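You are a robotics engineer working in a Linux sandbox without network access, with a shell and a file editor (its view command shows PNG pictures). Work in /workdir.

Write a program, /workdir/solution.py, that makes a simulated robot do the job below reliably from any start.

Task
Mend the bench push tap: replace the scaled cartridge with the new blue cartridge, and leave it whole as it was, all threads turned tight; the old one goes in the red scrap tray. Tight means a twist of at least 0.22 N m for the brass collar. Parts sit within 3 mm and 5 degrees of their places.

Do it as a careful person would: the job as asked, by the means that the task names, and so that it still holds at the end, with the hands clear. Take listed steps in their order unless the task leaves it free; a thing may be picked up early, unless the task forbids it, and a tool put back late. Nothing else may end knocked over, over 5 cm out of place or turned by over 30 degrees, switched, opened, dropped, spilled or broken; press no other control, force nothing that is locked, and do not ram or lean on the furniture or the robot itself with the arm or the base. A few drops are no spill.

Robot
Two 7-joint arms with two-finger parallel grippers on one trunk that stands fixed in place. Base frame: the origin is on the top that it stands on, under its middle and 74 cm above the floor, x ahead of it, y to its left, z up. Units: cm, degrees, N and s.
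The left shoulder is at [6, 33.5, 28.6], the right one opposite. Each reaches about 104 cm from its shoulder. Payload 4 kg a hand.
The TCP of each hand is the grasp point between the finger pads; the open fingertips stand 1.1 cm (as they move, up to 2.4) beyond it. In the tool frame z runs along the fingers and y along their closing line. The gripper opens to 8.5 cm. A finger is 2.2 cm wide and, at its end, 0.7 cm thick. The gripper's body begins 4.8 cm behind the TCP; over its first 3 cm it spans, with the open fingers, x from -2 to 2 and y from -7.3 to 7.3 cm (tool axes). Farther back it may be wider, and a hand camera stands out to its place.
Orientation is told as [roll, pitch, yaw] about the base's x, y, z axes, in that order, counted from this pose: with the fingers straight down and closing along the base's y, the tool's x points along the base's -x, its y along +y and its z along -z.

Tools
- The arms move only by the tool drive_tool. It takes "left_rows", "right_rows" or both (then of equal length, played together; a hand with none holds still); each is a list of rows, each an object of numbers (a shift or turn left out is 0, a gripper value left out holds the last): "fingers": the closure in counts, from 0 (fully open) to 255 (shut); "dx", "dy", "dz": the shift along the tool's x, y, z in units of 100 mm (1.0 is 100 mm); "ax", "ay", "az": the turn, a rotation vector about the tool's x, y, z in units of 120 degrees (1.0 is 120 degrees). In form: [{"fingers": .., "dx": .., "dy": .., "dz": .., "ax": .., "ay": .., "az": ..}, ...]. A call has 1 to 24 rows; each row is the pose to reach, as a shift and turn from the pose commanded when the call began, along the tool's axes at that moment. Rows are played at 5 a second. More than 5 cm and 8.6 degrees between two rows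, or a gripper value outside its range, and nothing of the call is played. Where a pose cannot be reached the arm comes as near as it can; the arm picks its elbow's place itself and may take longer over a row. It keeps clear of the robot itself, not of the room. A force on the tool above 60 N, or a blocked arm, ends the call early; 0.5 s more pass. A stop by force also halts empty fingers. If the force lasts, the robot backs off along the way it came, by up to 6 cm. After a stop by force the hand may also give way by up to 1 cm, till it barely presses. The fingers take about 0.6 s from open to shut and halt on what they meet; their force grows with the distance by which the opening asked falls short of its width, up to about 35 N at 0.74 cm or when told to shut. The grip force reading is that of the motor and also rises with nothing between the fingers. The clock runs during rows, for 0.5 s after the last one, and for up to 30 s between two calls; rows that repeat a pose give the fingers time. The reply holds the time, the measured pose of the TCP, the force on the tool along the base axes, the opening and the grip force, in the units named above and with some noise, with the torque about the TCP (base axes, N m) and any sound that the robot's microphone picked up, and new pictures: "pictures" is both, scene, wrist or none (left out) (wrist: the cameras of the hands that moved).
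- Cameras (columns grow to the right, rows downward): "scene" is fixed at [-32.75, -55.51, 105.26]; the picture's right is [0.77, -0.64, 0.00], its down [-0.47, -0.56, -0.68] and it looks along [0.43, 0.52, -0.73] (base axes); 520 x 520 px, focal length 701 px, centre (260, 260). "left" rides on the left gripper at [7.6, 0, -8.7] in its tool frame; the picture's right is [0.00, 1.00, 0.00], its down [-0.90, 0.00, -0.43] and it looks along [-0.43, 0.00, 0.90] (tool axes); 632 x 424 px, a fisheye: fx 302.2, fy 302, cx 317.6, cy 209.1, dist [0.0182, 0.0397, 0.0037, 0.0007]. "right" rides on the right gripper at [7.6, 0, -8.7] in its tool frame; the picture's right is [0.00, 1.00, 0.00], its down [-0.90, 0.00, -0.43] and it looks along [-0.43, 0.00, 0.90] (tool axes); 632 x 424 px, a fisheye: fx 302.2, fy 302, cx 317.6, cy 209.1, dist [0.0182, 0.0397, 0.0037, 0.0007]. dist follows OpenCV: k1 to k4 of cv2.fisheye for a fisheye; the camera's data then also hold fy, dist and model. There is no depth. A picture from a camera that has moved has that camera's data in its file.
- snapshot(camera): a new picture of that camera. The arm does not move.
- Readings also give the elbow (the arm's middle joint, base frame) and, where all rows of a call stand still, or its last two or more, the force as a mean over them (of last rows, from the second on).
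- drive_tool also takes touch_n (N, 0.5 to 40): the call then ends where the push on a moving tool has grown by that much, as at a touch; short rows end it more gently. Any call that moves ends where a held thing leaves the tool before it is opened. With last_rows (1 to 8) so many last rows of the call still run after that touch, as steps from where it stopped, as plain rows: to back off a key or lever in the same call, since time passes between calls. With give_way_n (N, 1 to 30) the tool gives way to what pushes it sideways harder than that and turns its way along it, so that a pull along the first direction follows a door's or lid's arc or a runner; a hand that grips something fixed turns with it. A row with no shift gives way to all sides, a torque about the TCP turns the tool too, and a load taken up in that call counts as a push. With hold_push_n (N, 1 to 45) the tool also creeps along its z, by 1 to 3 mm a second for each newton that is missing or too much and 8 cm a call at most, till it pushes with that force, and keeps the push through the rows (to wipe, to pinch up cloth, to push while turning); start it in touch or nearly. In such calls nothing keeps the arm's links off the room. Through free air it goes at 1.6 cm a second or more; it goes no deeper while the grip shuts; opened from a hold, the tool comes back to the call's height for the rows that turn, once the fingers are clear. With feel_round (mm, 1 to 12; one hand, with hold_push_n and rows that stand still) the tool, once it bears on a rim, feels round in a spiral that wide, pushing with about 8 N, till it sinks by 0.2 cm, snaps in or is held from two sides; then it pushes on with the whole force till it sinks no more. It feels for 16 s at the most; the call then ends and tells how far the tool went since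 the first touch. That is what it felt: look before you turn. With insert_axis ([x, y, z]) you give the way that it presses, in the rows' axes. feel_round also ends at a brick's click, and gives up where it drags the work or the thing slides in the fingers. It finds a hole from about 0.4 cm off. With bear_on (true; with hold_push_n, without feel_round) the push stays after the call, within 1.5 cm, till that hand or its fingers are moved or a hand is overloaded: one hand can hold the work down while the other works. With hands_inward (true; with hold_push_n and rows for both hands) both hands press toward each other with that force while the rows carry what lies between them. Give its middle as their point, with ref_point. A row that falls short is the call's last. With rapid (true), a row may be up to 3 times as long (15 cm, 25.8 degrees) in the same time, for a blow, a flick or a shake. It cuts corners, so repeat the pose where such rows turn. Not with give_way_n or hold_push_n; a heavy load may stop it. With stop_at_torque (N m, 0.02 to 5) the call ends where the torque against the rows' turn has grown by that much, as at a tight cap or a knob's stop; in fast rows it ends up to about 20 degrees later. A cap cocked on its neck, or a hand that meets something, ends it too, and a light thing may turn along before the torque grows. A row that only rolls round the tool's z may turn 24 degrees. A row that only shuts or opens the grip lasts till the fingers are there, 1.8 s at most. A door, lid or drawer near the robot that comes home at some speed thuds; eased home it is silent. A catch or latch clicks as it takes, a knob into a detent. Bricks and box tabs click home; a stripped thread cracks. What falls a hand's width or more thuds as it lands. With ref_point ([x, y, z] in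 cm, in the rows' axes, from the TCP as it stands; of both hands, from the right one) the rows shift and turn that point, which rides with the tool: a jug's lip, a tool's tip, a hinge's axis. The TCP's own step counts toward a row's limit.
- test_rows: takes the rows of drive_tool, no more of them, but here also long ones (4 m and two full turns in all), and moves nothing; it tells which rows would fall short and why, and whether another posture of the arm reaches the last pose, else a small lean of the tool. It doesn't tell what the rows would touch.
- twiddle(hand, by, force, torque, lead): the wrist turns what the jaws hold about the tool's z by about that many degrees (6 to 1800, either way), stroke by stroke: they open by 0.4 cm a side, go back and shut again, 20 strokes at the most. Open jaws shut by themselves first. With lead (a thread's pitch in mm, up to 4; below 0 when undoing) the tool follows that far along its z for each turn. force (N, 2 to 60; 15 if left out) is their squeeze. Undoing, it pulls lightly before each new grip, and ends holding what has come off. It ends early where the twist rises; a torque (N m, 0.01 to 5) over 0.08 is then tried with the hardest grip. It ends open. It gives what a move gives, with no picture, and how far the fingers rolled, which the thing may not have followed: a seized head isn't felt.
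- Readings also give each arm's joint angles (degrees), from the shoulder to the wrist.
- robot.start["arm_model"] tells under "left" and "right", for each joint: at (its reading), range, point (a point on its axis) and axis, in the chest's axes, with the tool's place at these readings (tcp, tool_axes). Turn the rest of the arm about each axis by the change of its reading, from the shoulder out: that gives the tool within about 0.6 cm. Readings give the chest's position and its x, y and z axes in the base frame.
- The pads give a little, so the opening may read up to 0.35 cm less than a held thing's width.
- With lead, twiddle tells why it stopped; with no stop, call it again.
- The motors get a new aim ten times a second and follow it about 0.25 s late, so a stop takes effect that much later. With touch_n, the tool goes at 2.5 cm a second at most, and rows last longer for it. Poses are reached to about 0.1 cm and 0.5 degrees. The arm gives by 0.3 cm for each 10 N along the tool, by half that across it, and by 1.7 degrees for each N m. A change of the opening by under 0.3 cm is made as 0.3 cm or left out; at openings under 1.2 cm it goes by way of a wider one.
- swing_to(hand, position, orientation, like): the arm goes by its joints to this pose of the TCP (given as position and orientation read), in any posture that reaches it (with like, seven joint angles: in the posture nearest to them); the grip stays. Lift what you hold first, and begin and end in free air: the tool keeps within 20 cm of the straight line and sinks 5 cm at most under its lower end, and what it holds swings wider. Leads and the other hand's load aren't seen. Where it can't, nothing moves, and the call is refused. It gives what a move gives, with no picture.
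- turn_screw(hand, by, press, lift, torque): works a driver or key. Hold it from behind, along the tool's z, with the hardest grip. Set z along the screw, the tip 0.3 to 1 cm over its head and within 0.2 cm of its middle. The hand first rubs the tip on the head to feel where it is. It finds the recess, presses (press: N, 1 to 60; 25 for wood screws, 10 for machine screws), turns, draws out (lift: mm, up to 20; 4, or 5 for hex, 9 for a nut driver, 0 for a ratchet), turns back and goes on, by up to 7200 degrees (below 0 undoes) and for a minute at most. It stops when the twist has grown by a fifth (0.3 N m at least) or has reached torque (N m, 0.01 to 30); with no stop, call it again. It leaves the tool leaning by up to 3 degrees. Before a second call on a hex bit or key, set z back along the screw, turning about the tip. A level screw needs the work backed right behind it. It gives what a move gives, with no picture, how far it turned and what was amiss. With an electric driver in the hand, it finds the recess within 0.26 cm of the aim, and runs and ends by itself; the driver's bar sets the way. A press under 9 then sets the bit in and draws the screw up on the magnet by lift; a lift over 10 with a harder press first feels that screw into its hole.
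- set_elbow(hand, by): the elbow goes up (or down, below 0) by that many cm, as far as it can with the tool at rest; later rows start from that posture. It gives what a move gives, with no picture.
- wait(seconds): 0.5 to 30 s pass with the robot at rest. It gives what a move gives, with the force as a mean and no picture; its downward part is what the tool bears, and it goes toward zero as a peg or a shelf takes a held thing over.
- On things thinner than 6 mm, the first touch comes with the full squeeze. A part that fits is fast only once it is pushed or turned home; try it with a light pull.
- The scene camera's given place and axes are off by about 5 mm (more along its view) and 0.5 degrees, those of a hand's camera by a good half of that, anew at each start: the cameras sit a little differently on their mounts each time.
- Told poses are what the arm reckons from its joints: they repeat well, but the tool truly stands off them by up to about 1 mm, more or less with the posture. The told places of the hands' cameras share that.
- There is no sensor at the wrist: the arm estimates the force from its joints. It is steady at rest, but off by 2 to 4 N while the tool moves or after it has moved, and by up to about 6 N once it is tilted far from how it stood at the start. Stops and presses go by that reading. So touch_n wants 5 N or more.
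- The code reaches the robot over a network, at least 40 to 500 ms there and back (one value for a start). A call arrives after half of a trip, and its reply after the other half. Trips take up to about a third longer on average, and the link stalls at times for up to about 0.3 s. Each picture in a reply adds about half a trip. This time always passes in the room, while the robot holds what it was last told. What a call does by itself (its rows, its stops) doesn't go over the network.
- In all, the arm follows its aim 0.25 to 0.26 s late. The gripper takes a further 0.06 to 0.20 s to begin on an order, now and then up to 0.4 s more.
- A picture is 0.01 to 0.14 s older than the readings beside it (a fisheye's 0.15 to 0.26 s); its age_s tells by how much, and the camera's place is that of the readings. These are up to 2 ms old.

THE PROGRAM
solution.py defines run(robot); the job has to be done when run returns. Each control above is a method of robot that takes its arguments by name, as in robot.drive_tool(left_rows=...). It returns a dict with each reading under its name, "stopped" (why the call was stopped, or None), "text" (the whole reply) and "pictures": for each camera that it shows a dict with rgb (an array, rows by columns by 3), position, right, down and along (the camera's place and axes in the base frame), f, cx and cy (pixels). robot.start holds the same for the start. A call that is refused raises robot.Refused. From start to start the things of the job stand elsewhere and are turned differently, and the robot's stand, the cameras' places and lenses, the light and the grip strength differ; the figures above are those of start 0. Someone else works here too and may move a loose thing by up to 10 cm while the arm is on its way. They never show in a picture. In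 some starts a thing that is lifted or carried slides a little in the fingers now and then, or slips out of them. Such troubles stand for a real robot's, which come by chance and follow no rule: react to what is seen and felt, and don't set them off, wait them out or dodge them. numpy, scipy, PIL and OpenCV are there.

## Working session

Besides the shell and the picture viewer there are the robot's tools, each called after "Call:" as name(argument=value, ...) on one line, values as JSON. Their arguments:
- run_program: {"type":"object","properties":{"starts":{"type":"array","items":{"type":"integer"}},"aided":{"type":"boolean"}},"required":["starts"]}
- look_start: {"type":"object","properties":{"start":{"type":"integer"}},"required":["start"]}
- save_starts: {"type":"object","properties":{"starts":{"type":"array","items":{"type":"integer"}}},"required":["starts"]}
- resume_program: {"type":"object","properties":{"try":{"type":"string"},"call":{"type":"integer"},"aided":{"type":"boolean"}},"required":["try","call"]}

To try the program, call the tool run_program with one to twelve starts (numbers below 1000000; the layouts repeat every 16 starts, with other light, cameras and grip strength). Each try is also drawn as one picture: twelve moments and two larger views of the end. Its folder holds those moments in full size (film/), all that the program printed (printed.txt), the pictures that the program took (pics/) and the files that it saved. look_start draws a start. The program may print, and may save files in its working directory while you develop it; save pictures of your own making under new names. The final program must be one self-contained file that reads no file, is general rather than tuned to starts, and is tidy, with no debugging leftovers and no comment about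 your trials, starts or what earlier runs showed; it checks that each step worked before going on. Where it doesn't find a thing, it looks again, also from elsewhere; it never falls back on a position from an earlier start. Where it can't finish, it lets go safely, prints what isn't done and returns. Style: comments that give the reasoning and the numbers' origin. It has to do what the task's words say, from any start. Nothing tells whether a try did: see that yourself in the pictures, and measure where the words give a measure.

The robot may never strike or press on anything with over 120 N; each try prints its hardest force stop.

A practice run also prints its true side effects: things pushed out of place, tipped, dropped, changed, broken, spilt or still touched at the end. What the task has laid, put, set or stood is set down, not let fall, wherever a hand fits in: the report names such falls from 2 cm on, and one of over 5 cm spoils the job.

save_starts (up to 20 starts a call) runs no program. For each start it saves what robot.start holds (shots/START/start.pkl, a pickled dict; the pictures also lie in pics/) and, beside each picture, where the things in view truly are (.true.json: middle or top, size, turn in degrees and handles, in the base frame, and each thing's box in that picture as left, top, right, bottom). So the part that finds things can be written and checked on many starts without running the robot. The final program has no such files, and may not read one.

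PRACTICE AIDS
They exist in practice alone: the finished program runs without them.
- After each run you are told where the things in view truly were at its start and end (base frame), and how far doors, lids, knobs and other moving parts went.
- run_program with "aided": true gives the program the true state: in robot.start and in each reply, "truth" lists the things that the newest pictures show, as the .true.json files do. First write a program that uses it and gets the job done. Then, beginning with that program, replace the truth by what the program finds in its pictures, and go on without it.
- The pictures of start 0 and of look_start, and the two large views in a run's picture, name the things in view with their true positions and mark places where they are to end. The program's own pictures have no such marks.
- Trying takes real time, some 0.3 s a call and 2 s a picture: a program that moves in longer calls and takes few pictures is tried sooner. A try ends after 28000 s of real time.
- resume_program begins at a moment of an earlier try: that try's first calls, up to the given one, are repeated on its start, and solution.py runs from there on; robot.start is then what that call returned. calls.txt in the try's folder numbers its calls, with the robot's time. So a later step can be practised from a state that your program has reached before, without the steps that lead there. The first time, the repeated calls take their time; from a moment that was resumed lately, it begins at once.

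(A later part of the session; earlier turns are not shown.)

View /workdir/pics/m.png

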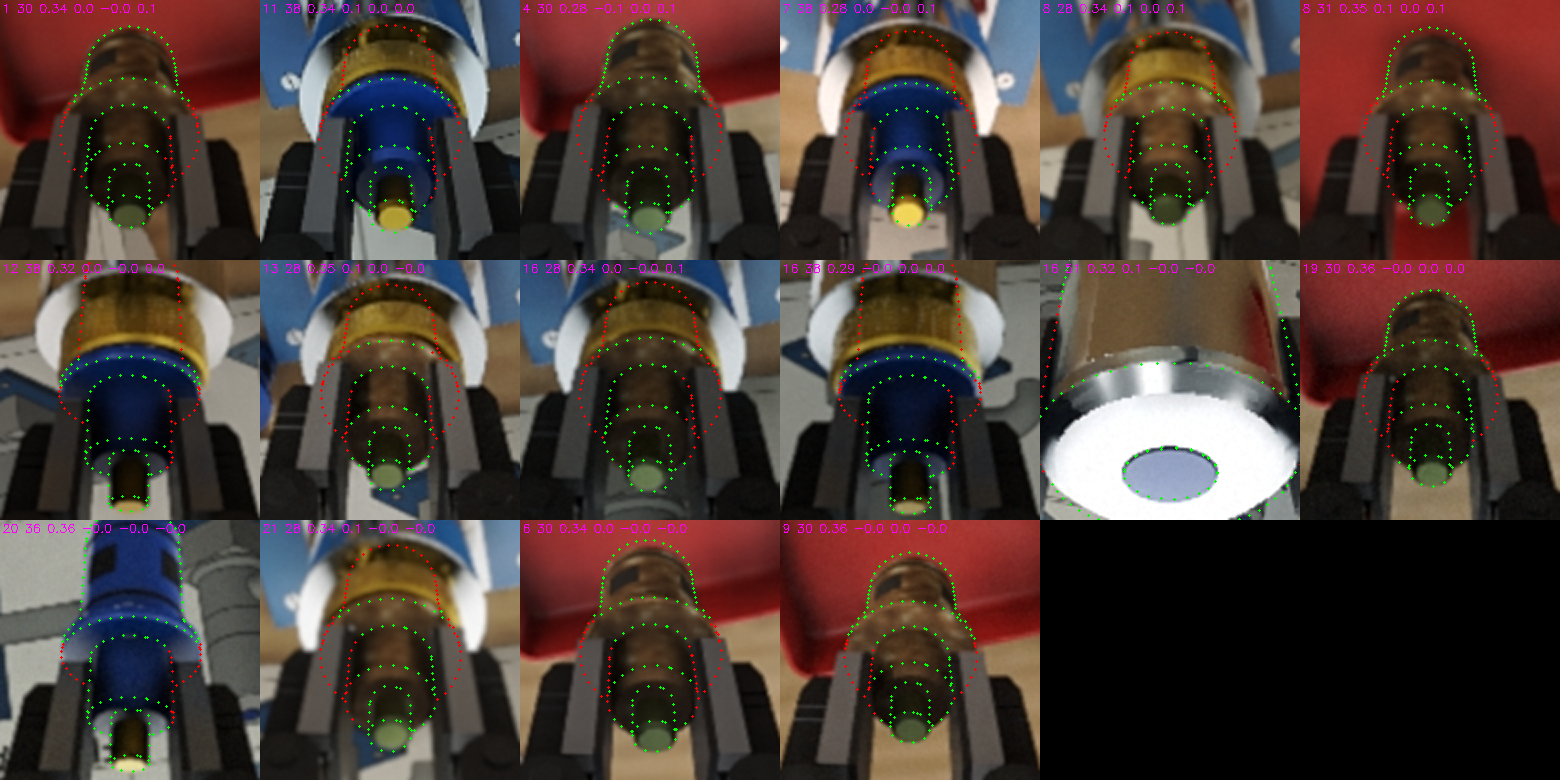

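```bash
cd /workdir; ls; ls src dev; J=/tmp/bash_jobs.1000/f64bb27e259a; cat $J/rc 2>/dev/null; cat $J/stdout | head -50; cat $J/stderr | tail -5
```

```text
dev
pics
runs
shots
solution.py
src
src_aided
start0
dev:
base.py
calib0.py
cam.py
col.py
e1.py
e10.py
e2.py
e3.py
e4.py
e5.py
e6.py
e7.py
e8.py
e9.py
job_drop.py
job_stats.py
match0.py
mont.py
off.py
ov.py
slides.py
stub_eyes.py
t1.py
t_fall.py
t_over.py
t_parts.py
trace.py
vm.py

src:
10_head.py
20_arm.py
30_bench.py
40_eyes.py
50_job.py
('chrome cap', 'after fit') 17 mean [-0.02  0.01 -0.    0.    0.65] sd [0.03 0.05 0.   0.   0.07] qmin 0.52
('chrome cap', 'after set') 20 mean [0.02 0.   0.   0.   0.88] sd [0.05 0.06 0.   0.   0.04] qmin 0.79
('chrome cap', 'before') 20 mean [-0.02 -0.   -0.    0.    0.64] sd [0.02 0.03 0.   0.   0.06] qmin 0.51
('chrome cap', 'find') 36 mean [ 0.01 -0.01  0.    0.    0.77] sd [0.06 0.05 0.   0.   0.13] qmin 0.57
('chrome cap', 'held') 148 mean [-0.02  0.    0.08  0.69  0.52] sd [0.04 0.   0.07 0.43 0.08] qmin 0.30
```

```bash
cd /workdir; cat src/10_head.py src/20_arm.py
```

```text
"""Mend the bench push tap: cap off, collar off, cartridges swapped, collar tight, cap on.

Everything is found with the hand cameras, by laying a drawn outline over the picture. The cap and
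the collar wait on the bench beside the tap, and each move is checked by touch or by another look.

Lengths are in cm, angles in degrees, and places in the base frame unless a name says otherwise.
"""
import time
from dataclasses import dataclass
from functools import partial

import cv2
import numpy as np
from scipy.optimize import least_squares
from scipy.spatial.transform import Rotation

UP = np.array([0.0, 0.0, 1.0])


class GiveUp(Exception):
    """A step cannot be done; the message says why."""


class Lost(Exception):
    """The part is no longer in the fingers, or not where it was put."""


def unit(v):
    return v / np.linalg.norm(v, axis=-1, keepdims=True)


def level(bearing):
    """The level unit vector with this bearing."""
    turn = np.radians(bearing)
    return np.stack([np.cos(turn), np.sin(turn), 0 * turn], -1)


def bearing_of(v):
    return float(np.degrees(np.arctan2(v[1], v[0])))


def wrap(degrees):
    return (degrees + 180.0) % 360.0 - 180.0


def level_distance(a, b):
    return float(np.linalg.norm((a - b)[:2]))


# ----------------------------------------------------------------------------------- the parts

# Colours as the hand cameras show them, in units of the green of the bench's wood. A material has
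# two: where it faces the ceiling, and where it faces sideways (there, metal mirrors the wood).
WOOD = (1.22, 1.0, 0.73)
PAPER, RED, PLATE_BLUE = (1.27, 1.25, 1.15), (1.35, 0.44, 0.4), (0.5, 0.8, 1.13)
CHROME = (1.3, 1.3, 1.3), (0.95, 0.75, 0.52)
BEVEL = CHROME[0], CHROME[0]
DOT = (0.55, 0.75, 1.3), (0.35, 0.4, 0.7)
BRASS = (1.45, 1.15, 0.38), (0.65, 0.42, 0.16)
BLUE = (0.22, 0.43, 0.95), (0.2, 0.27, 0.55)
SCALE = (0.85, 0.66, 0.4), (0.55, 0.4, 0.24)
VERDIGRIS = (0.7, 0.8, 0.5), (0.45, 0.45, 0.27)


@dataclass(frozen=True)
class Part:
    """A round part of the tap. Heights count from its foot; all were measured in pictures."""
    name: str
    shape: tuple        # its pieces: low, high, outer radius, bore radius, material
    grip_width: float   # what the fingers read when they hold it
    tips_z: float       # how far down its side the fingertips go
    opening: float      # the opening to come down with
    seat_z: float       # its foot's height over the bench when it is home in the tap
    lying_tilt: float = 90.0

    @property
    def height(self):
        return self.shape[-1][1]

    @property
    def radius(self):
        return max(piece[2] for piece in self.shape)


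def cartridge(name, body, stem):
    """Only the neck stands out of the tap, so the tips stay 0.2 over the flange. Lying, it rests on
    the flange and the barrel's end, which lifts the stem by 6 degrees."""
    shape = ((0.1, 3.5, 1.2, 0, body), (3.5, 3.75, 1.55, 0, body), (3.75, 5.25, 0.9, 0, body),
             (5.25, 6.27, 0.4, 0, stem))
    return Part(name, shape, 1.8, 3.95, 3.8, 7.4, 84.0)


CAP = Part("chrome cap", ((0, 4.7, 2.4, 2.1, CHROME), (4.7, 5.07, 2.15, 0, BEVEL), (5.07, 5.1, 0.8, 0, DOT)),
           4.75, 1.45, 6.8, 9.5)
# The wider tap body is right under the collar, so the tips stay 0.2 over its foot.
COLLAR = Part("brass collar", ((0.05, 1.85, 2.02, 1.7, BRASS), (1.85, 2.1, 1.88, 0.98, BRASS)), 3.98, 0.2, 6.0, 9.6)
OLD = cartridge("scaled cartridge", SCALE, VERDIGRIS)
NEW = cartridge("blue cartridge", BLUE, BRASS)

NECK_TOP = 10.9     # of the tap's threaded neck
PITCH = 0.15        # of its right-hand thread
THREAD = 1080.0     # three turns from where the collar takes to its seat


@dataclass
class Place:
    """Where a thing is: the middle of its foot and the direction from there to its top."""
    foot: np.ndarray
    axis: np.ndarray

    @property
    def tilt(self):
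        return float(np.degrees(np.arccos(np.clip(self.axis[2], -1, 1))))

    def point(self, height):
        return self.foot + height * self.axis

    def in_tool(self, pose):
        return Place((self.foot - pose.at) @ pose.axes, self.axis @ pose.axes)

    def in_base(self, pose):
        return Place(pose.at + pose.axes @ self.foot, pose.axes @ self.axis)

    def frame(self):
        """Three square directions as rows, the last one along the axis."""
        side = unit(np.cross(self.axis, [0.3, 0.5, 0.8]))
        return np.array([side, np.cross(self.axis, side), self.axis])


def resting(part, ground, tilt=0.0, bearing=0.0):
    """A part at rest with its middle over a point of the ground, its top tilted toward a bearing."""
    axis = np.sin(np.radians(tilt)) * level(bearing) + np.cos(np.radians(tilt)) * UP
    height = part.radius if abs(axis[2]) < 0.5 else part.height / 2
    return Place(ground + height * UP - part.height / 2 * axis, axis)


# ------------------------------------------------------------------------------------ the arms

FINGERS_DOWN = np.diag([-1.0, 1.0, -1.0])   # the tool's axes at roll = pitch = yaw = 0
WIDEST = 8.5


@dataclass
class Pose:
    """A pose of the TCP. Its yaw is not wrapped, so it also tells how far the wrist is wound."""
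    at: np.ndarray
    angles: np.ndarray

    def __post_init__(self):
        self.at = np.array(self.at, float)
        self.angles = np.array(self.angles, float)
        self.axes = Rotation.from_euler("xyz", self.angles, degrees=True).as_matrix() @ FINGERS_DOWN

    @property
    def yaw(self):
        return self.angles[2]

    def shifted(self, by):
        return Pose(self.at + by, self.angles)

    def at_height(self, z):
        return Pose([self.at[0], self.at[1], z], self.angles)

    def turned(self, by, rise=0.0):
        return Pose(self.at + rise * UP, self.angles + [0, 0, by])

    def toward(self, other, share):
        return Pose(self.at + share * (other.at - self.at),
                    self.angles + share * (other.angles - self.angles))


def between(a, b, step, turn_step):
    """Poses from a (left out) to b, at most these steps apart."""
    count = max(np.linalg.norm(b.at - a.at) / step, np.linalg.norm(b.angles - a.angles) / turn_step, 1)
    count = int(np.ceil(count))
    return [a.toward(b, k / count) for k in range(1, count + 1)]


def tip_reach(opening):
    """How far the fingertips stand beyond the TCP: they swing on links 5.7 long, from 1.1 to 2.4."""
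    return 1.1 + 0.92 * (np.sqrt(5.715 ** 2 - (opening / 2 - 0.49) ** 2) - 4.304)


class Arm:
    """One arm, moved to poses in the base frame."""

    def __init__(self, robot, side):
        self.robot, self.side = robot, side
        self.sign = 1.0 if side == "left" else -1.0
        model = robot.start["arm_model"][side]
        self.shoulder = np.array(model["point"][1]) + robot.start["chest position"]
        self.hand_length = np.linalg.norm(np.subtract(model["tcp"], model["point"][5]))
        self.aim = Pose(robot.start[side + "_position"], robot.start[side + "_orientation"])
        self.camera_shift, self.camera_turn = np.zeros(3), np.zeros(3)
        self.held = None
        self.read(robot.start)

    def read(self, reply):
        self.reply = reply
        angles = np.array(reply[self.side + "_orientation"], float)
        angles[2] = self.aim.yaw + wrap(angles[2] - self.aim.yaw)
        self.pose = Pose(reply[self.side + "_position"], angles)
        self.width = reply[self.side + "_width"]
        self.force = np.array(reply[self.side + "_wrist_force"])
        self.twist = reply[self.side + "_ft_torque"][2]

    def rows(self, poses):
        rows = []
        for pose in poses:
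            shift = self.aim.axes.T @ (pose.at - self.aim.at) / 10
            turn = Rotation.from_matrix(self.aim.axes.T @ pose.axes).as_rotvec(degrees=True) / 120
            rows.append(dict(zip(("dx", "dy", "dz", "ax", "ay", "az"), map(float, (*shift, *turn)))))
        return rows

    def play(self, poses, **options):
        """Drive through closely spaced poses. Returns why it stopped early, or None."""
        while poses:
            # Rows count from the aim at the call's start: keep each call under half a turn.
            count = 1
            while count < min(len(poses), 24) and abs(poses[count].yaw - self.aim.yaw) < 170:
                count += 1
            reply = self.robot.drive_tool(**{self.side + "_rows": self.rows(poses[:count])}, **options)
            self.aim, poses = poses[count - 1], poses[count:]
            self.read(reply)
            stopped = reply["stopped"] or ("out of reach" if "out of reach" in reply["text"] else None)
            if stopped or "hold_push_n" in options:
                self.aim = self.pose
            TRACE(self, "play", options)
            if self.held and (self.width < self.held.grip_width - 0.5 or "left the tool" in (stopped or "")):
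                self.held = None
                raise Lost
            if stopped:
                return stopped
        return None

    def go(self, *waypoints, step=3.0, turn_step=8.0, **options):
        """Straight lines through the waypoints, resting at each so that no corner is cut."""
        poses, last = [], self.aim
        for point in waypoints:
            poses += between(last, point, step, turn_step) + [point]
            last = point
        return self.play(poses[:-1], **options)

    def feel(self, goal, newtons=8.0):
        """Creep to the goal. True if something was touched on the way."""
        return self.go(goal, step=0.5, touch_n=newtons) is not None

    def settle(self, goal):
        """Go to a near pose in free air, then make up for what the joints' friction leaves over."""
        self.go(goal, step=1.0)
        for _ in range(2):
            if np.linalg.norm((self.pose.at - goal.at)[:2]) < 0.05 and np.abs(self.pose.angles - goal.angles).max() < 0.4:
                break
            self.aim = self.aim.toward(self.pose, 0.7)
            self.go(goal)

    def can_go(self, *waypoints):
        """Ask the robot whether these straight lines are in reach and clear of itself."""
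        poses, last = [], self.aim
        for point in waypoints:
            poses += between(last, point, 40.0, 80.0)
            last = point
        return "every row is in reach" in self.robot.test_rows(**{self.side + "_rows": self.rows(poses)})["text"]

    def fingers(self, opening):
        """Set the opening; 0 is the hardest grip."""
        self.held = None
        self.read(self.robot.drive_tool(**{self.side + "_rows": [{"fingers": 255 * (1 - opening / WIDEST)}]}))
        TRACE(self, "fingers", opening)

    def grasp(self, part):
        """Shut the fingers. True if they stopped at this part's width."""
        self.fingers(0)
        self.held = part if abs(self.width - part.grip_width) < 0.25 else None
        return self.held is not None

    def winding(self, pose):
        """The last joint's angle with the elbow upright: 180 where the camera faces the shoulder."""
        reach = pose.at - self.hand_length * pose.axes[:, 2] - self.shoulder
        return 180 + self.sign * (np.degrees(np.arctan2(reach[1], reach[0])) - pose.yaw)

    def reaches(self, pose):
        """The elbow folds to 145 degrees, which keeps the wrist 24.3 from the shoulder, and near
        the last joint's end (175) the arm swings its elbow down among the things on the bench."""
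        reach = pose.at - self.hand_length * pose.axes[:, 2] - self.shoulder
        return 25.3 < np.linalg.norm(reach) < 70 and abs(self.winding(pose)) < 150

    def yaw_for(self, at, winding):
        return self.sign * (self.winding(Pose(at, [0, 0, 0])) - winding)
```

```bash
cd /workdir; cat src/30_bench.py src/40_eyes.py
```

```text
# ---------------------------------------------------------------------- the bench and free room

TRAY_SIZE = (13.0, 11.0, 3.2)
TRAY_FLOOR = 0.4
PLATE_SIZE = (9.0, 12.0, 0.5)   # the tap's blue plate; the spout runs along its short side
SPOUT = ((2.0, 5.5), (9.5, 8.0))    # its two ends: how far out from the tap's axis, and how high
LEAFLET_RISE = (14.0, 26.5)     # how far its top edge is behind and above its bottom edge
LEAFLET_WIDTH = 42.0
WORK_AREA = ((-2.0, 40.0), (-34.0, 34.0))    # x and y: the bench top between the two arms


def box(middle, axes, size):
    """A solid, as the function that gives the distance of points from it (below 0 inside)."""
    def distance(points):
        out = np.abs((points - middle) @ axes.T) - np.array(size) / 2
        return np.linalg.norm(np.maximum(out, 0), axis=-1) + np.minimum(out.max(-1), 0)
    return distance


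def block(place, size):
    """An upright box whose first side runs along the place's level axis."""
    return box(place.foot + size[2] / 2 * UP, np.array([place.axis, np.cross(UP, place.axis), UP]), size)


def rod(start, end, radius):
    start, end = np.array(start, float), np.array(end, float)
    axis, length = unit(end - start), np.linalg.norm(end - start)

    def distance(points):
        offset = points - (start + end) / 2
        along = offset @ axis
        out = np.stack([np.abs(along) - length / 2,
                        np.linalg.norm(offset - along[..., None] * axis, axis=-1) - radius], -1)
        return np.linalg.norm(np.maximum(out, 0), axis=-1) + np.minimum(out.max(-1), 0)
    return distance


# The robot's own fixed pieces: the trunk's foot, bar and mast, and the two arms' columns.
ROBOT_SOLIDS = [rod([0, 0, 0], [0, 0, 8.5], 4.9), box([-3.0, 0, 9.7], np.eye(3), (19.0, 4.8, 2.8)),
                rod([-0.8, 0, 11], [-13, 0, 60], 1.9),
                rod([6, 33.5, 0], [6, 33.5, 45], 5.5), rod([6, -33.5, 0], [6, -33.5, 45], 5.5)]


def hand_points(opening):
    """Points about 1 cm apart over the hand's outline, in the tool frame."""
    tip, half = tip_reach(opening), opening / 2
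    # From the fingertip back: z, outer y, half thickness in x.
    outline = np.array([[-9.5, 7.0, 2.0], [-6.5, max(6.3, half + 3.1), 2.0], [tip - 5.0, half + 3.3, 2.0],
                        [tip - 3.8, half + 2.2, 1.6], [tip - 3.0, half + 1.4, 1.15], [tip, half + 0.8, 1.15]])
    points = []
    for z in np.linspace(-9.5, tip, 14):
        outer, thick = (np.interp(z, outline[:, 0], outline[:, k]) for k in (1, 2))
        inner = half if z > -4.8 else 0.0
        for y in np.linspace(inner, outer, 2 + int(outer - inner)):
            points += [(x, s * y, z) for x in (-thick, 0, thick) for s in (-1, 1)]
    for z in (-7.8, -9, -11, -14, -18, -23):
        points += [(4.0 if z > -14 else 4.7) * level(a) + z * UP for a in range(0, 360, 20)]
    # The hand camera, the box opposite to it, and the white module behind the camera.
    for xs, ys, zs in (((5, 7.5, 10), (-2, 0, 2), (-7, -9.5, -12)), ((-5, -8), (-2.5, 0, 2.5), (-8, -10.5, -13)),
                       ((5, 8), (-5, -2.5, 0, 2.5, 5), (-13.5, -17))):
        points += [(x, y, z) for x in xs for y in ys for z in zs]
    return np.array(points)


def part_points(part, place):
    """Points over a part's outline."""
    ring = level(np.arange(0, 360, 30)) @ place.frame()
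    return np.vstack([place.point(height) + radius * ring
                      for low, high, radius, _, _ in part.shape for height in (low, (low + high) / 2, high)])


def clearance(solids, points, poses):
    """The least distance to the solids of points that ride with the tool through these poses."""
    cloud = np.concatenate([pose.at + points @ pose.axes.T for pose in poses])
    return min(solid(cloud).min() for solid in solids)


class Bench:
    """What is known of the things on the bench."""

    def __init__(self):
        # Each of these three is a Place with a level axis: along the spout, along the tray's long
        # side, and from the middle of the leaflet's bottom edge toward its back.
        self.tap = self.tray = self.leaflet = None
        self.places = {}    # of the parts that are not in a hand

    def seat(self, part):
        return Place(self.tap.foot + part.seat_z * UP, UP)

    def on_tap(self, part):
        place = self.places.get(part)
        return place is not None and place.foot[2] > 6 and level_distance(place.foot, self.tap.foot) < 2.5

    def in_tray(self, point):
        return self.tray is not None and block(self.tray, TRAY_SIZE)(np.array([*point[:2], 1.0])) < 0

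    def ground(self, point):
        """The point of the bench top, the tray's floor or the tap's plate that lies under a point."""
        on_plate = block(self.tap, PLATE_SIZE)(np.array([*point[:2], 0.25])) < 0
        return np.array([*point[:2], TRAY_FLOOR if self.in_tray(point) else PLATE_SIZE[2] if on_plate else 0.0])

    def solids(self, without=()):
        """All that a hand could run into, but for these parts."""
        solids = list(ROBOT_SOLIDS)
        if self.tap is not None:
            foot, out = self.tap.foot, self.tap.axis
            solids += [block(self.tap, PLATE_SIZE), block(self.tap, (6.0, 6.0, 3.0)),
                       rod(foot, foot + CAP.seat_z * UP, 2.4), rod(foot, foot + NECK_TOP * UP, 1.6),
                       rod(*(foot + reach * out + height * UP for reach, height in SPOUT), 1.1),
                       rod(foot + 10.6 * out + 4.8 * UP, foot + 10.2 * out + 8.8 * UP, 1.6)]
        if self.tray is not None:
            for k in range(4):
                out, deep, wide = level(bearing_of(self.tray.axis) + 90 * k), TRAY_SIZE[k % 2], TRAY_SIZE[1 - k % 2]
                solids.append(block(Place(self.tray.point(0) + (deep / 2 - 0.2) * out, out), (0.4, wide, TRAY_SIZE[2])))
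        if self.leaflet is not None:
            rise = LEAFLET_RISE[0] * self.leaflet.axis + LEAFLET_RISE[1] * UP
            along = np.cross(UP, self.leaflet.axis)
            back = np.cross(along, unit(rise))
            solids.append(box(self.leaflet.foot + rise / 2 + 8 * back, np.array([unit(rise), along, back]),
                              (np.linalg.norm(rise), LEAFLET_WIDTH, 16)))
        return solids + [rod(place.point(low), place.point(high), radius)
                         for part, place in self.places.items() if part not in without
                         for low, high, radius, _, _ in part.shape]


# -------------------------------------------------------------------------------------- seeing

SEEN = 0.42     # the least agreement of an outline that counts as found


def tone(colour):
    """Two colour differences and a little of the brightness.

    Shade and mirrored things change a metal's brightness severalfold but hardly its hue, so the
    differences are divided by most of the brightness (not by all, or dark noise would count)."""
    red, green, blue = np.moveaxis(np.asarray(colour, np.float32), -1, 0)
    bright = (red + green + blue) / 3 + 0.08
    return np.stack([(red - green) / bright ** 0.6, (blue - green) / bright ** 0.6, 0.2 * np.log(bright)], -1)


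@dataclass
class Outline:
    """The edges that a thing should show: points on them, the direction across each as the camera
    sees it, and the change of tone in that direction."""
    points: np.ndarray
    across: np.ndarray
    steps: np.ndarray


def colours_seen(part, eye, points, lying):
    """The colour that each ray from the eye through a point meets first, all in the part's frame."""
    ray = points - eye
    a, b = (ray[:, :2] ** 2).sum(1), ray[:, :2] @ eye[:2]

    def within(radius):
        root = np.sqrt(np.maximum(b * b - a * (eye[:2] @ eye[:2] - radius ** 2), 0))
        return (-b - root) / a, (-b + root) / a

    nearest, seen = np.full(len(ray), np.inf), np.tile(WOOD, (len(ray), 1))
    for low, high, radius, bore, material in part.shape:
        ends = np.sort((np.array([low, high]) - eye[2]) / ray[:, 2:], axis=1)
        (wall_in, wall_out), (bore_in, bore_out) = within(radius), within(bore)
        enter = np.maximum(wall_in, ends[:, 0])
        enter = np.where((bore_in < enter) & (enter < bore_out), bore_out, enter)
        hit = (enter < np.minimum(wall_out, ends[:, 1])) & (enter < nearest)
        sideways = (enter == ends[:, 0]) == lying
        nearest[hit], seen[hit] = enter[hit], np.array(material)[sideways[hit].astype(int)]
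    return seen


def part_outline(part, place, eye):
    """Of all the rims and flanks of a part's pieces, those across which the colour changes."""
    frame = place.frame()
    eye = frame @ (eye - place.foot)
    points, tangents = [], []
    for low, high, outer, bore, _ in part.shape:
        for radius in filter(None, (outer, bore)):
            ring = level(np.arange(0, 360, 14 / radius))
            points += [radius * ring + low * UP, radius * ring + high * UP]
            tangents += [np.cross(UP, ring)] * 2
        graze = np.degrees(np.arccos(min(outer / np.hypot(*eye[:2]), 1)))
        heights = np.arange(low + 0.12, high, 0.25)[:, None] * UP
        points += [outer * level(bearing_of(eye) + side * graze) + heights for side in (-1, 1)]
        tangents += [0 * heights + UP] * 2
    points = np.vstack(points)
    across = unit(np.cross(np.vstack(tangents), points - eye))
    ahead, behind = (tone(colours_seen(part, eye, points + nudge * across, abs(place.axis[2]) < 0.5))
                     for nudge in (0.003, -0.003))
    edge = (ahead != behind).any(1)
    return Outline(place.foot + points[edge] @ frame, across[edge] @ frame, (ahead - behind)[edge])


def straight_outline(lines, eye):
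    """Straight edges (start, end, colour) with that colour on their left and wood on their right."""
    points, across, steps = [], [], []
    for start, end, colour in lines:
        along = np.linspace(start, end, int(np.linalg.norm(end - start) / 0.7) + 2)[1:-1]
        points.append(along)
        across.append(unit(np.cross(end - start, along - eye)))
        steps.append(0 * along + tone(colour) - tone(WOOD))
    return Outline(np.vstack(points), np.vstack(across), np.vstack(steps))


def box_sides(place, size, colour, eye):
    """A box's silhouette: the foot of the sides that face the eye, and the top of the others."""
    for k in range(4):
        out = level(bearing_of(place.axis) + 90 * k)
        middle, half = place.foot + size[k % 2] / 2 * out, size[1 - k % 2] / 2 * np.cross(UP, out)
        if (eye - middle) @ out < 0:
            middle = middle + size[2] * UP
        yield middle - half, middle + half, colour


def tray_outline(place, eye):
    return straight_outline(box_sides(place, TRAY_SIZE, RED, eye), eye)


def tap_outline(place, eye):
    """The plate, and the spout's flanks to tell its front from its back."""
    root, tip = (place.point(reach) + height * UP for reach, height in SPOUT)
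    middle, flank = (root + tip) / 2, 0.8 * np.cross(UP, place.axis)
    return straight_outline([*box_sides(place, PLATE_SIZE, PLATE_BLUE, eye), (middle - flank, tip - flank, CHROME[0]),
                             (tip + flank, middle + flank, CHROME[0])], eye)


def leaflet_outline(place, eye):
    """Its bottom edge and the lowest third of its sides."""
    half = LEAFLET_WIDTH / 2 * np.cross(UP, place.axis)
    rise = (LEAFLET_RISE[0] * place.axis + LEAFLET_RISE[1] * UP) / 3
    corners = [place.foot + half + rise, place.foot + half, place.foot - half, place.foot - half + rise]
    return straight_outline([(start, end, PAPER) for start, end in zip(corners, corners[1:])], eye)


def shift(vector, cost=0.0):
    """A way in which a thing may be off its guess, at its farthest, and the agreement that costs."""
    return np.array([*vector, 0, 0, 0, cost])


def turn(vector, cost=0.0):
    return np.array([0, 0, 0, *vector, cost])


def sideways(span):
    return [shift([span, 0, 0]), shift([0, span, 0])]


class Picture:
    """A hand camera's picture, with the camera's place corrected by its mounting error."""

    def __init__(self, shot, pose, opening, error):
        self.shot, self.pose, self.opening = shot, pose, opening
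        self.correct(error)
        # The wood fills much of any picture and serves as the card for exposure and colour cast.
        rgb = shot["rgb"].astype(np.float32) + 4
        red, green, blue = np.moveaxis(rgb, -1, 0)
        wood = (red > 1.08 * green) & (red < 1.45 * green) & (blue > 0.6 * green) & (blue < 0.85 * green) & (green > 50)
        card = np.median(rgb[wood] if wood.sum() > 500 else rgb.reshape(-1, 3), axis=0)
        self.tones = tone(cv2.GaussianBlur(rgb, (0, 0), 0.7) * np.float32(WOOD / card))

    def correct(self, error):
        told = np.array([self.shot[name] for name in ("right", "down", "along")]).T
        self.eye = self.shot["position"] + told @ error[:3]
        self.axes = told @ Rotation.from_rotvec(error[3:6], degrees=True).as_matrix()

    def pixels(self, points):
        """OpenCV's fisheye model."""
        local = (points - self.eye) @ self.axes
        off = np.hypot(local[..., 0], local[..., 1]) + 1e-9
        angle = np.arctan2(off, local[..., 2])
        bent = angle * np.polyval([*self.shot["dist"][::-1], 1.0], angle ** 2)
        return (local[..., :2] * (bent / off)[..., None] * (self.shot["f"], self.shot["fy"])
                + (self.shot["cx"], self.shot["cy"]))

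    def tones_at(self, points):
        """For a table of points."""
        return cv2.remap(self.tones, self.pixels(points).astype(np.float32), None, cv2.INTER_LINEAR,
                         borderMode=cv2.BORDER_REPLICATE)

    def shows(self, points, solids):
        """Which points are in the frame and hidden neither by the gripper nor by these solids."""
        pixels = self.pixels(points)
        framed = ((pixels > 3) & (pixels < np.array(self.tones.shape[1::-1]) - 4)).all(-1)
        sight = points + (np.linspace(0.1, 0.9, 24) ** 2)[:, None, None] * (self.eye - points)
        x, y, z = np.moveaxis((sight - self.pose.at) @ self.pose.axes, -1, 0)
        finger = (np.abs(np.abs(y) - self.opening / 2 - 0.6) < 0.65) & (z < tip_reach(self.opening) + 0.1)
        hidden = (finger & (np.abs(x) < 1.25)) | ((z < -4.8) & (np.abs(x) < 2.0) & (np.abs(y) < 7.3))
        for solid in solids:
            hidden |= solid(sight) < 0
        return framed & ~hidden.any(0)

    def agreement(self, points, outline, weights, reach):
        """For each row of an outline's points: the share of its steps that the picture shows."""
        size = np.linalg.norm(outline.steps, axis=1)
        change = self.tones_at(points + reach * outline.across) - self.tones_at(points - reach * outline.across)
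        found = np.clip((change * outline.steps).sum(-1) / size, -0.2 * size, size)
        # A thing that is mostly hidden must not pass on the little that shows.
        return found @ weights / max(size @ weights, 0.6 * size.sum())

    def match(self, draw, guess, ways, solids=(), pivot=0.0, reach=0.25):
        """Move a thing in these ways until its outline fits best. Returns (agreement, place).

        Tones are compared `reach` to either side of each edge, and the places tried are about that
        far apart; both shrink from round to round. Turns are about the point `pivot` up the axis."""
        ways, place = np.array(ways), guess
        best, span = np.zeros(len(ways)), np.ones(len(ways))
        for share in (1.0, 0.55, 0.3, 0.25):
            outline, middle = draw(place, self.eye), place.point(pivot)
            weights = self.shows(outline.points, solids)
            lever = np.linalg.norm(outline.points - middle, axis=1).max()
            travel = np.linalg.norm(ways[:, :3], axis=1) + lever * np.radians(np.linalg.norm(ways[:, 3:6], axis=1))
            counts = np.clip(np.ceil(span * travel / (share * reach)), 2, 24 // len(ways)).astype(int)
            tries = np.stack(np.meshgrid(*map(np.linspace, -span, span, 2 * counts + 1)), -1).reshape(-1, len(ways))
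            moves = tries @ ways[:, :6]
            points = ((outline.points - middle) @ Rotation.from_rotvec(-moves[:, 3:], degrees=True).as_matrix()
                      + middle + moves[:, None, :3])
            merit = self.agreement(points, outline, weights, share * reach) - (best + tries) ** 2 @ ways[:, 6]
            best, span = best + tries[np.argmax(merit)], span / counts
            axis = Rotation.from_rotvec(best @ ways[:, 3:6], degrees=True).apply(guess.axis)
            place = Place(guess.point(pivot) + best @ ways[:, :3] - pivot * axis, axis)
        outline = draw(place, self.eye)
        return self.agreement(outline.points[None], outline, self.shows(outline.points, solids), 0.6 * reach)[0], place

    def patches(self, colour, height, radius, solids=()):
        """Middles of the patches of this colour in a level plane of the work area, the best first."""
        cell = 0.4
        grid = np.stack(np.meshgrid(*(np.arange(*limits, cell) for limits in WORK_AREA), [height]), -1)[:, :, 0]
        off = np.linalg.norm(self.tones_at(grid) - tone(colour), axis=-1) / np.linalg.norm(tone(colour) - tone(WOOD))
        like = cv2.GaussianBlur(np.exp(-(off / 0.6) ** 2), (0, 0), 0.6 * radius / cell)
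        peak = (like == cv2.dilate(like, np.ones((7, 7)))) & (like > 0.15)
        middles = grid[peak][np.argsort(-like[peak])]
        return middles[self.shows(middles, solids)][:6]

    def refine(self, part, guess, span, solids):
        """Fit a part at rest near a guess. Only a lying one has a bearing to be found."""
        ways = sideways(span) + ([turn(25 * UP)] if 45 < guess.tilt < 135 else [])
        return self.match(partial(part_outline, part), guess, ways, solids, part.height / 2)

    def search(self, part, bench):
        """The best fit of a part anywhere on the bench: standing, upside down or lying."""
        solids, best = bench.solids([part]), (0.0, None)
        poses = [(0, 0), (180, 0)] + [(part.lying_tilt, bearing) for bearing in range(0, 360, 45)]
        for middle in self.patches(part.shape[0][4][0], part.height / 2 + 0.5, part.radius, solids):
            for tilt, bearing in poses:
                fit = self.refine(part, resting(part, bench.ground(middle), tilt, bearing), 2.0, solids)
                best = max(best, fit, key=lambda fit: fit[0])
        return best
```

```bash
cd /workdir; cat src_aided/50_job.py; sed -n '/def pose_for/,$p' src_aided/30_bench.py
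```

```text
# ------------------------------------------------------------------------------------- the job

HOVER_TIPS = 8.0    # fingertips this high pass over any loose part, even one that has been moved
STROKE = (-20.0, 130.0)     # the last joint's angles between which the collar is turned
SEAT_TWIST = 0.45   # twice the 0.22 N m asked, as the estimate wanders by 0.2; the pads slip at 0.7


class Job:
    def __init__(self, robot):
        self.robot = robot
        self.arms = [Arm(robot, "right"), Arm(robot, "left")]
        self.bench = Bench()
        self.eyes = Eyes(robot, self.bench)
        self.active = None
        self.calibrated = set()
        self.grip = None    # the held part's place in the tool frame

    # ---- getting about

    def rest_pose(self, arm):
        """High and off to the arm's own side, where the other arm never comes."""
        at = [32.0, arm.sign * 52.0, 45.0]
        return Pose(at, [0, 0, arm.yaw_for(at, 100)])

    def rest(self, arm):
        goal = self.rest_pose(arm)
        if np.linalg.norm(arm.aim.at - goal.at) > 1:
            arm.go(arm.aim.at_height(max(arm.aim.at[2], 32.0)), goal, step=4.0)

    def use(self, arm):
        """Give the bench to this arm."""
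        if arm is not self.active:
            self.rest(next(other for other in self.arms if other is not arm))
            self.active = arm
        return arm

    def outline(self, arm):
        points = hand_points(arm.width)
        return np.vstack([points, part_points(arm.held, self.grip)]) if arm.held else points

    def route(self, arm, goal):
        """Up, across and down, no higher than it takes to clear everything by 2 cm."""
        solids, points = self.bench.solids(), self.outline(arm)
        lowest = max(arm.aim.at[2], goal.at[2])
        for height in np.arange(lowest, max(lowest, 34.0) + 2.0, 2.0):
            start, end = arm.aim.at_height(height), goal.at_height(height)
            across = between(start, end, 1.5, 8.0)
            if all(arm.reaches(pose) for pose in across[2:]) and clearance(solids, points, across) > 2.0:
                break
        return start, end, goal

    def travel(self, arm, goal):
        if arm.go(*self.route(arm, goal)):
            raise GiveUp("the arm was stopped on its way")

    def over_tap(self, arm, height, winding=100.0):
        at = self.bench.tap + height * UP
        return Pose(at, [0, 0, arm.yaw_for(at, winding)])

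    def options(self, part, foot, grips, arms, without):
        """Poses for taking or setting down a standing part, the best first: (cost, arm, pose, grip)."""
        solids, points = self.bench.solids(without), hand_points(part.opening)
        found = []
        for arm in arms:
            for grip in grips:
                for winding in range(-135, 136, 15):
                    pose = pose_for(grip, foot, arm.yaw_for(foot, winding))
                    if not arm.reaches(pose):
                        continue
                    room = clearance(solids, points, [pose.shifted(h * UP) for h in (0, 2, 4, 7)])
                    cost = (0.05 * abs(pose.angles[1]) - min(room, 2.5) + 0.3 * (arm is not self.active)
                            + 0.002 * abs(winding - 60))
                    if room > 0.4:
                        found.append((cost, arm, pose, grip))
        return sorted(found, key=lambda option: option[0])

    def first_in_reach(self, options, rise):
        for _, arm, pose, grip in options[:25]:
            self.use(arm)
            if arm.can_go(*self.route(arm, pose.shifted(rise * UP)), pose):
                return arm, pose, grip
            NOTE("not in reach", arm.side, pose.at, pose.angles)
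        raise GiveUp("no way to reach there")

    # ---- looking round

    def survey(self):
        for arm in reversed(self.arms):
            self.use(arm)
            at = [20.0, 0.0, 30.0]
            arm.go(arm.aim.at_height(max(arm.aim.at[2], 32.0)), Pose(at, [0, 0, arm.yaw_for(at, 115)]), step=4.0)
            self.eyes.look(arm, "overview")
            if self.bench.tap is None:
                raise GiveUp("the tap was not found")
            top = CAP.seat_z + CAP.height
            for winding, dot in ((115, (6, 5, 5)), (115, (0, 0, 3)), (30, (6, -5, 5)), (30, (0, 0, 3)),
                                 (-55, (0, 0, 3)), (-55, (0, 0, 13))):
                pose = self.over_tap(arm, top, winding)
                arm.go(pose.shifted(-pose.axes @ dot))
                self.eyes.look(arm, "calibrate")
        for part in (CAP, COLLAR, OLD):
            self.bench.places[part] = self.bench.seat(part)

    def parking(self, part):
        """A free spot near the tap, and the arm that can stand a part on it with the tool upright."""
        solids = self.bench.solids()
        spots = np.array([(x, y, 0.0) for x in np.arange(9.0, 27.0) for y in np.arange(-25.0, 26.0)])
        room = np.min([solid(spots + h * UP) for solid in solids for h in (0.3, 3.0, 8.0)], axis=0)
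        if self.bench.tray is not None:
            room = np.minimum(room, block(*self.bench.tray, TRAY_SIZE)(spots + UP))
        merit = np.minimum(room, 7.0) - 0.08 * np.linalg.norm(spots - self.bench.tap, axis=1)
        for spot in spots[np.argsort(-merit)][:60:2]:
            options = self.options(part, spot, [standard_grip(part)], self.arms, (part,))
            if options and options[0][0] < -1.2:
                return options[0][1], spot
        raise GiveUp(f"no free spot for the {part.name}")

    # ---- taking and setting down

    def take_from_tap(self, arm, part, winding=100.0):
        self.use(arm)
        pose = self.over_tap(arm, part.seat_z + part.grip_z, winding)
        self.travel(arm, pose.at_height(18.5))
        arm.fingers(part.opening)
        self.eyes.look(arm, "before " + part.name)
        if arm.feel(pose) or not arm.grasp(part):
            raise GiveUp(f"the {part.name} could not be gripped")
        self.grip = standard_grip(part)

    def lift_off(self, arm, part):
        """Straight up until the part's foot is clear of all that is left on the tap."""
        del self.bench.places[part]
        self.eyes.grip(arm)
        top = max([11.0] + [p.seat_z + p.height for p in (COLLAR, OLD) if p in self.bench.places])
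        arm.go(arm.aim.shifted(1.5 * UP), step=0.4)
        arm.go(arm.aim.at_height(top + 1.5 + part.grip_z), step=1.5)

    def take_from_bench(self, part):
        for _ in range(5):
            place = self.bench.places[part]
            grips = [standard_grip(part, lean) for lean in (0, 10, -10, 20, -20, 30, -30)]
            options = self.options(part, place.foot, grips, self.arms, (part,))
            rise = HOVER_TIPS - (part.grip_z - tip_reach(part.grip_width))
            arm, pose, grip = self.first_in_reach(options, rise)
            NOTE("take", part.name, arm.side, pose.at, pose.angles, options[0][0])
            arm.fingers(part.opening)
            self.travel(arm, pose.shifted(rise * UP))
            seen = self.eyes.find(arm, part)
            if seen is None or np.linalg.norm(seen.foot - place.foot) > 1.0:
                continue
            pose = pose_for(grip, seen.foot, pose.yaw)
            arm.settle(pose.shifted(rise * UP))
            touched = arm.feel(pose)
            seen = self.eyes.find(arm, part)
            if not touched and np.linalg.norm(seen.in_tool(arm.pose).foot - grip.foot) < 0.5 and arm.grasp(part):
                del self.bench.places[part]
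                self.grip = self.eyes.grip(arm)
                return arm
            arm.fingers(part.opening)
            arm.go(pose.shifted(rise * UP))
        raise GiveUp(f"the {part.name} could not be picked up")

    def set_down(self, arm, part, foot):
        self.grip = self.eyes.grip(arm)
        _, pose, _ = self.first_in_reach(self.options(part, foot, [self.grip], [arm], (part,)), 8.0)
        self.travel(arm, pose.shifted(8.0 * UP))
        self.grip = self.eyes.grip(arm)
        pose = pose_for(self.grip, foot, pose.yaw)
        arm.go(pose.shifted(2.0 * UP))
        arm.feel(pose.shifted(-0.8 * UP), 6.0)
        self.grip = self.eyes.grip(arm)
        arm.fingers(part.opening)
        self.bench.places[part] = Place(foot, UP)
        arm.go(arm.aim.shifted(8.0 * UP))
        self.eyes.look(arm, "after set " + part.name)

    def lower_onto_tap(self, arm, part, entry, winding, newtons):
        """Line a held part up over the tap and lower it. Returns the height its foot came to."""
        yaw = self.over_tap(arm, 0, winding).yaw
        self.travel(arm, pose_for(self.grip, self.bench.tap + (entry + 2.0) * UP, yaw))
        self.grip = self.eyes.grip(arm)
        arm.settle(pose_for(self.grip, self.bench.tap + (entry + 0.7) * UP, yaw))
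        self.eyes.grip(arm)
        arm.feel(pose_for(self.grip, self.bench.seat(part).foot - 0.6 * UP, yaw), newtons)
        self.eyes.grip(arm)
        return self.grip.in_base(arm.pose).foot[2]

    def let_go_on_tap(self, arm, part):
        arm.fingers(part.opening)
        self.bench.places[part] = self.bench.seat(part)
        arm.go(arm.aim.at_height(18.5))
        self.eyes.look(arm, "after fit " + part.name)

    # ---- the steps

    def remove_cap(self):
        arm, spot = self.parking(CAP)
        self.take_from_tap(arm, CAP)
        self.lift_off(arm, CAP)
        self.set_down(arm, CAP, spot)

    def stroke_ends(self, arm):
        """The yaws between which the collar is turned, the lower first."""
        return sorted(self.over_tap(arm, 0, winding).yaw for winding in STROKE)

    def comes_free(self, arm):
        """Pull 0.5 cm, about 12 N on the arm's spring, and see whether the hand follows."""
        start, height = arm.aim, arm.pose.at[2]
        arm.go(start.shifted(0.5 * UP), start.shifted(0.5 * UP))
        if arm.pose.at[2] - height > 0.25:
            return True
        arm.go(start)
        return False

    def remove_collar(self):
        arm, spot = self.parking(COLLAR)
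        low, high = self.stroke_ends(arm)
        self.take_from_tap(arm, COLLAR, STROKE[arm.side == "left"])
        rise = PITCH * (high - low) / 360
        for stroke in range(12):
            start = arm.aim
            arm.go(start.turned(high - low, rise), turn_step=15.0)
            if self.comes_free(arm):
                break
            arm.fingers(COLLAR.grip_width + 1.2)
            arm.go(start.shifted(rise * UP), turn_step=22.0)
            if not arm.grasp(COLLAR):
                raise GiveUp("the collar could not be gripped again")
        else:
            raise GiveUp("the collar does not come off")
        self.lift_off(arm, COLLAR)
        self.set_down(arm, COLLAR, spot)

    def scrap_old(self):
        foot = self.bench.tray[0] + TRAY_FLOOR * UP
        arm = self.options(OLD, foot, [standard_grip(OLD)], self.arms, (OLD,))[0][1]
        self.take_from_tap(arm, OLD)
        self.lift_off(arm, OLD)
        self.set_down(arm, OLD, self.bench.tray[0] + TRAY_FLOOR * UP)

    def fit_new(self):
        arm = self.take_from_bench(NEW)
        height = self.lower_onto_tap(arm, NEW, 11.0, 100, 15.0)
        NOTE("new foot", height)
        self.let_go_on_tap(arm, NEW)

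    def fit_collar(self):
        arm = self.take_from_bench(COLLAR)
        low, high = self.stroke_ends(arm)
        height = self.lower_onto_tap(arm, COLLAR, 13.7, STROKE[arm.side == "right"], 6.0)
        NOTE("collar foot", height)
        drop = PITCH * (high - low) / 360
        arm.go(arm.aim.shifted(-0.2 * UP))
        arm.go(arm.aim.turned(low - high, -drop), turn_step=10.0, stop_at_torque=SEAT_TWIST)
        arm.go(arm.aim.shifted(0.2 * UP))
        if self.comes_free(arm):
            raise GiveUp("the thread did not take")
        turned, stops = high - low, 0
        for stroke in range(12):
            start = Pose(self.bench.tap + (COLLAR.seat_z + COLLAR.grip_z + PITCH * (THREAD_TURNS - turned / 360)) * UP, [0, 0, high])
            arm.fingers(COLLAR.grip_width + 1.2)
            arm.go(start, turn_step=22.0 if stroke else 8.0)
            if not arm.grasp(COLLAR):
                raise GiveUp("the collar could not be gripped again")
            near = turned + high - low > 360 * THREAD_TURNS - 60
            stopped = arm.go(start.turned(low - high, -drop), turn_step=5.0 if near else 15.0, stop_at_torque=SEAT_TWIST)
            turned += high - arm.pose.yaw
            NOTE("turned", turned)
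            stops += bool(stopped)
            if stops == 2:
                break
        self.let_go_on_tap(arm, COLLAR)

    def fit_cap(self):
        arm = self.take_from_bench(CAP)
        height = self.lower_onto_tap(arm, CAP, 13.7, 100, 25.0)
        NOTE("cap foot", height)
        self.let_go_on_tap(arm, CAP)


def run(robot):
    job = Job(robot)
    try:
        job.survey()
        job.remove_cap()
        job.remove_collar()
        job.scrap_old()
        job.fit_new()
        job.fit_collar()
        job.fit_cap()
    except (GiveUp, Lost) as why:
        print("Not done:", repr(why))
        job.eyes.look(job.active, "lost")
        job.active.go(job.active.aim.at_height(26))
        job.eyes.look(job.active, "lost")
    for arm in job.arms:
        job.rest(arm)
def pose_for(grip, goal_foot, yaw):
    """The tool's pose that stands a held part (grip: its place in the tool frame) upright there."""
    axis = FINGERS_DOWN @ grip.axis
    angles = [np.degrees(np.arctan2(axis[1], axis[2])), -np.degrees(np.arcsin(axis[0])), yaw]
    return Pose(goal_foot - Pose(goal_foot, angles).axes @ grip.foot, angles)


def standard_grip(part, lean=0.0):
    """A part's place in the tool frame when it is taken with the tool leaning about its closing line.

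    A leaning fingertip dips one corner, so the grip is that much higher."""
    axis = np.array([np.sin(np.radians(lean)), 0, -np.cos(np.radians(lean))])
    tip = tip_reach(part.grip_width)
    pinch = np.array([0, 0, tip - 1.0])
    height = part.grip_z - tip + 1.0 * np.cos(np.radians(lean)) + 1.1 * abs(np.sin(np.radians(lean)))
    return Place(pinch - height * axis, axis)
```

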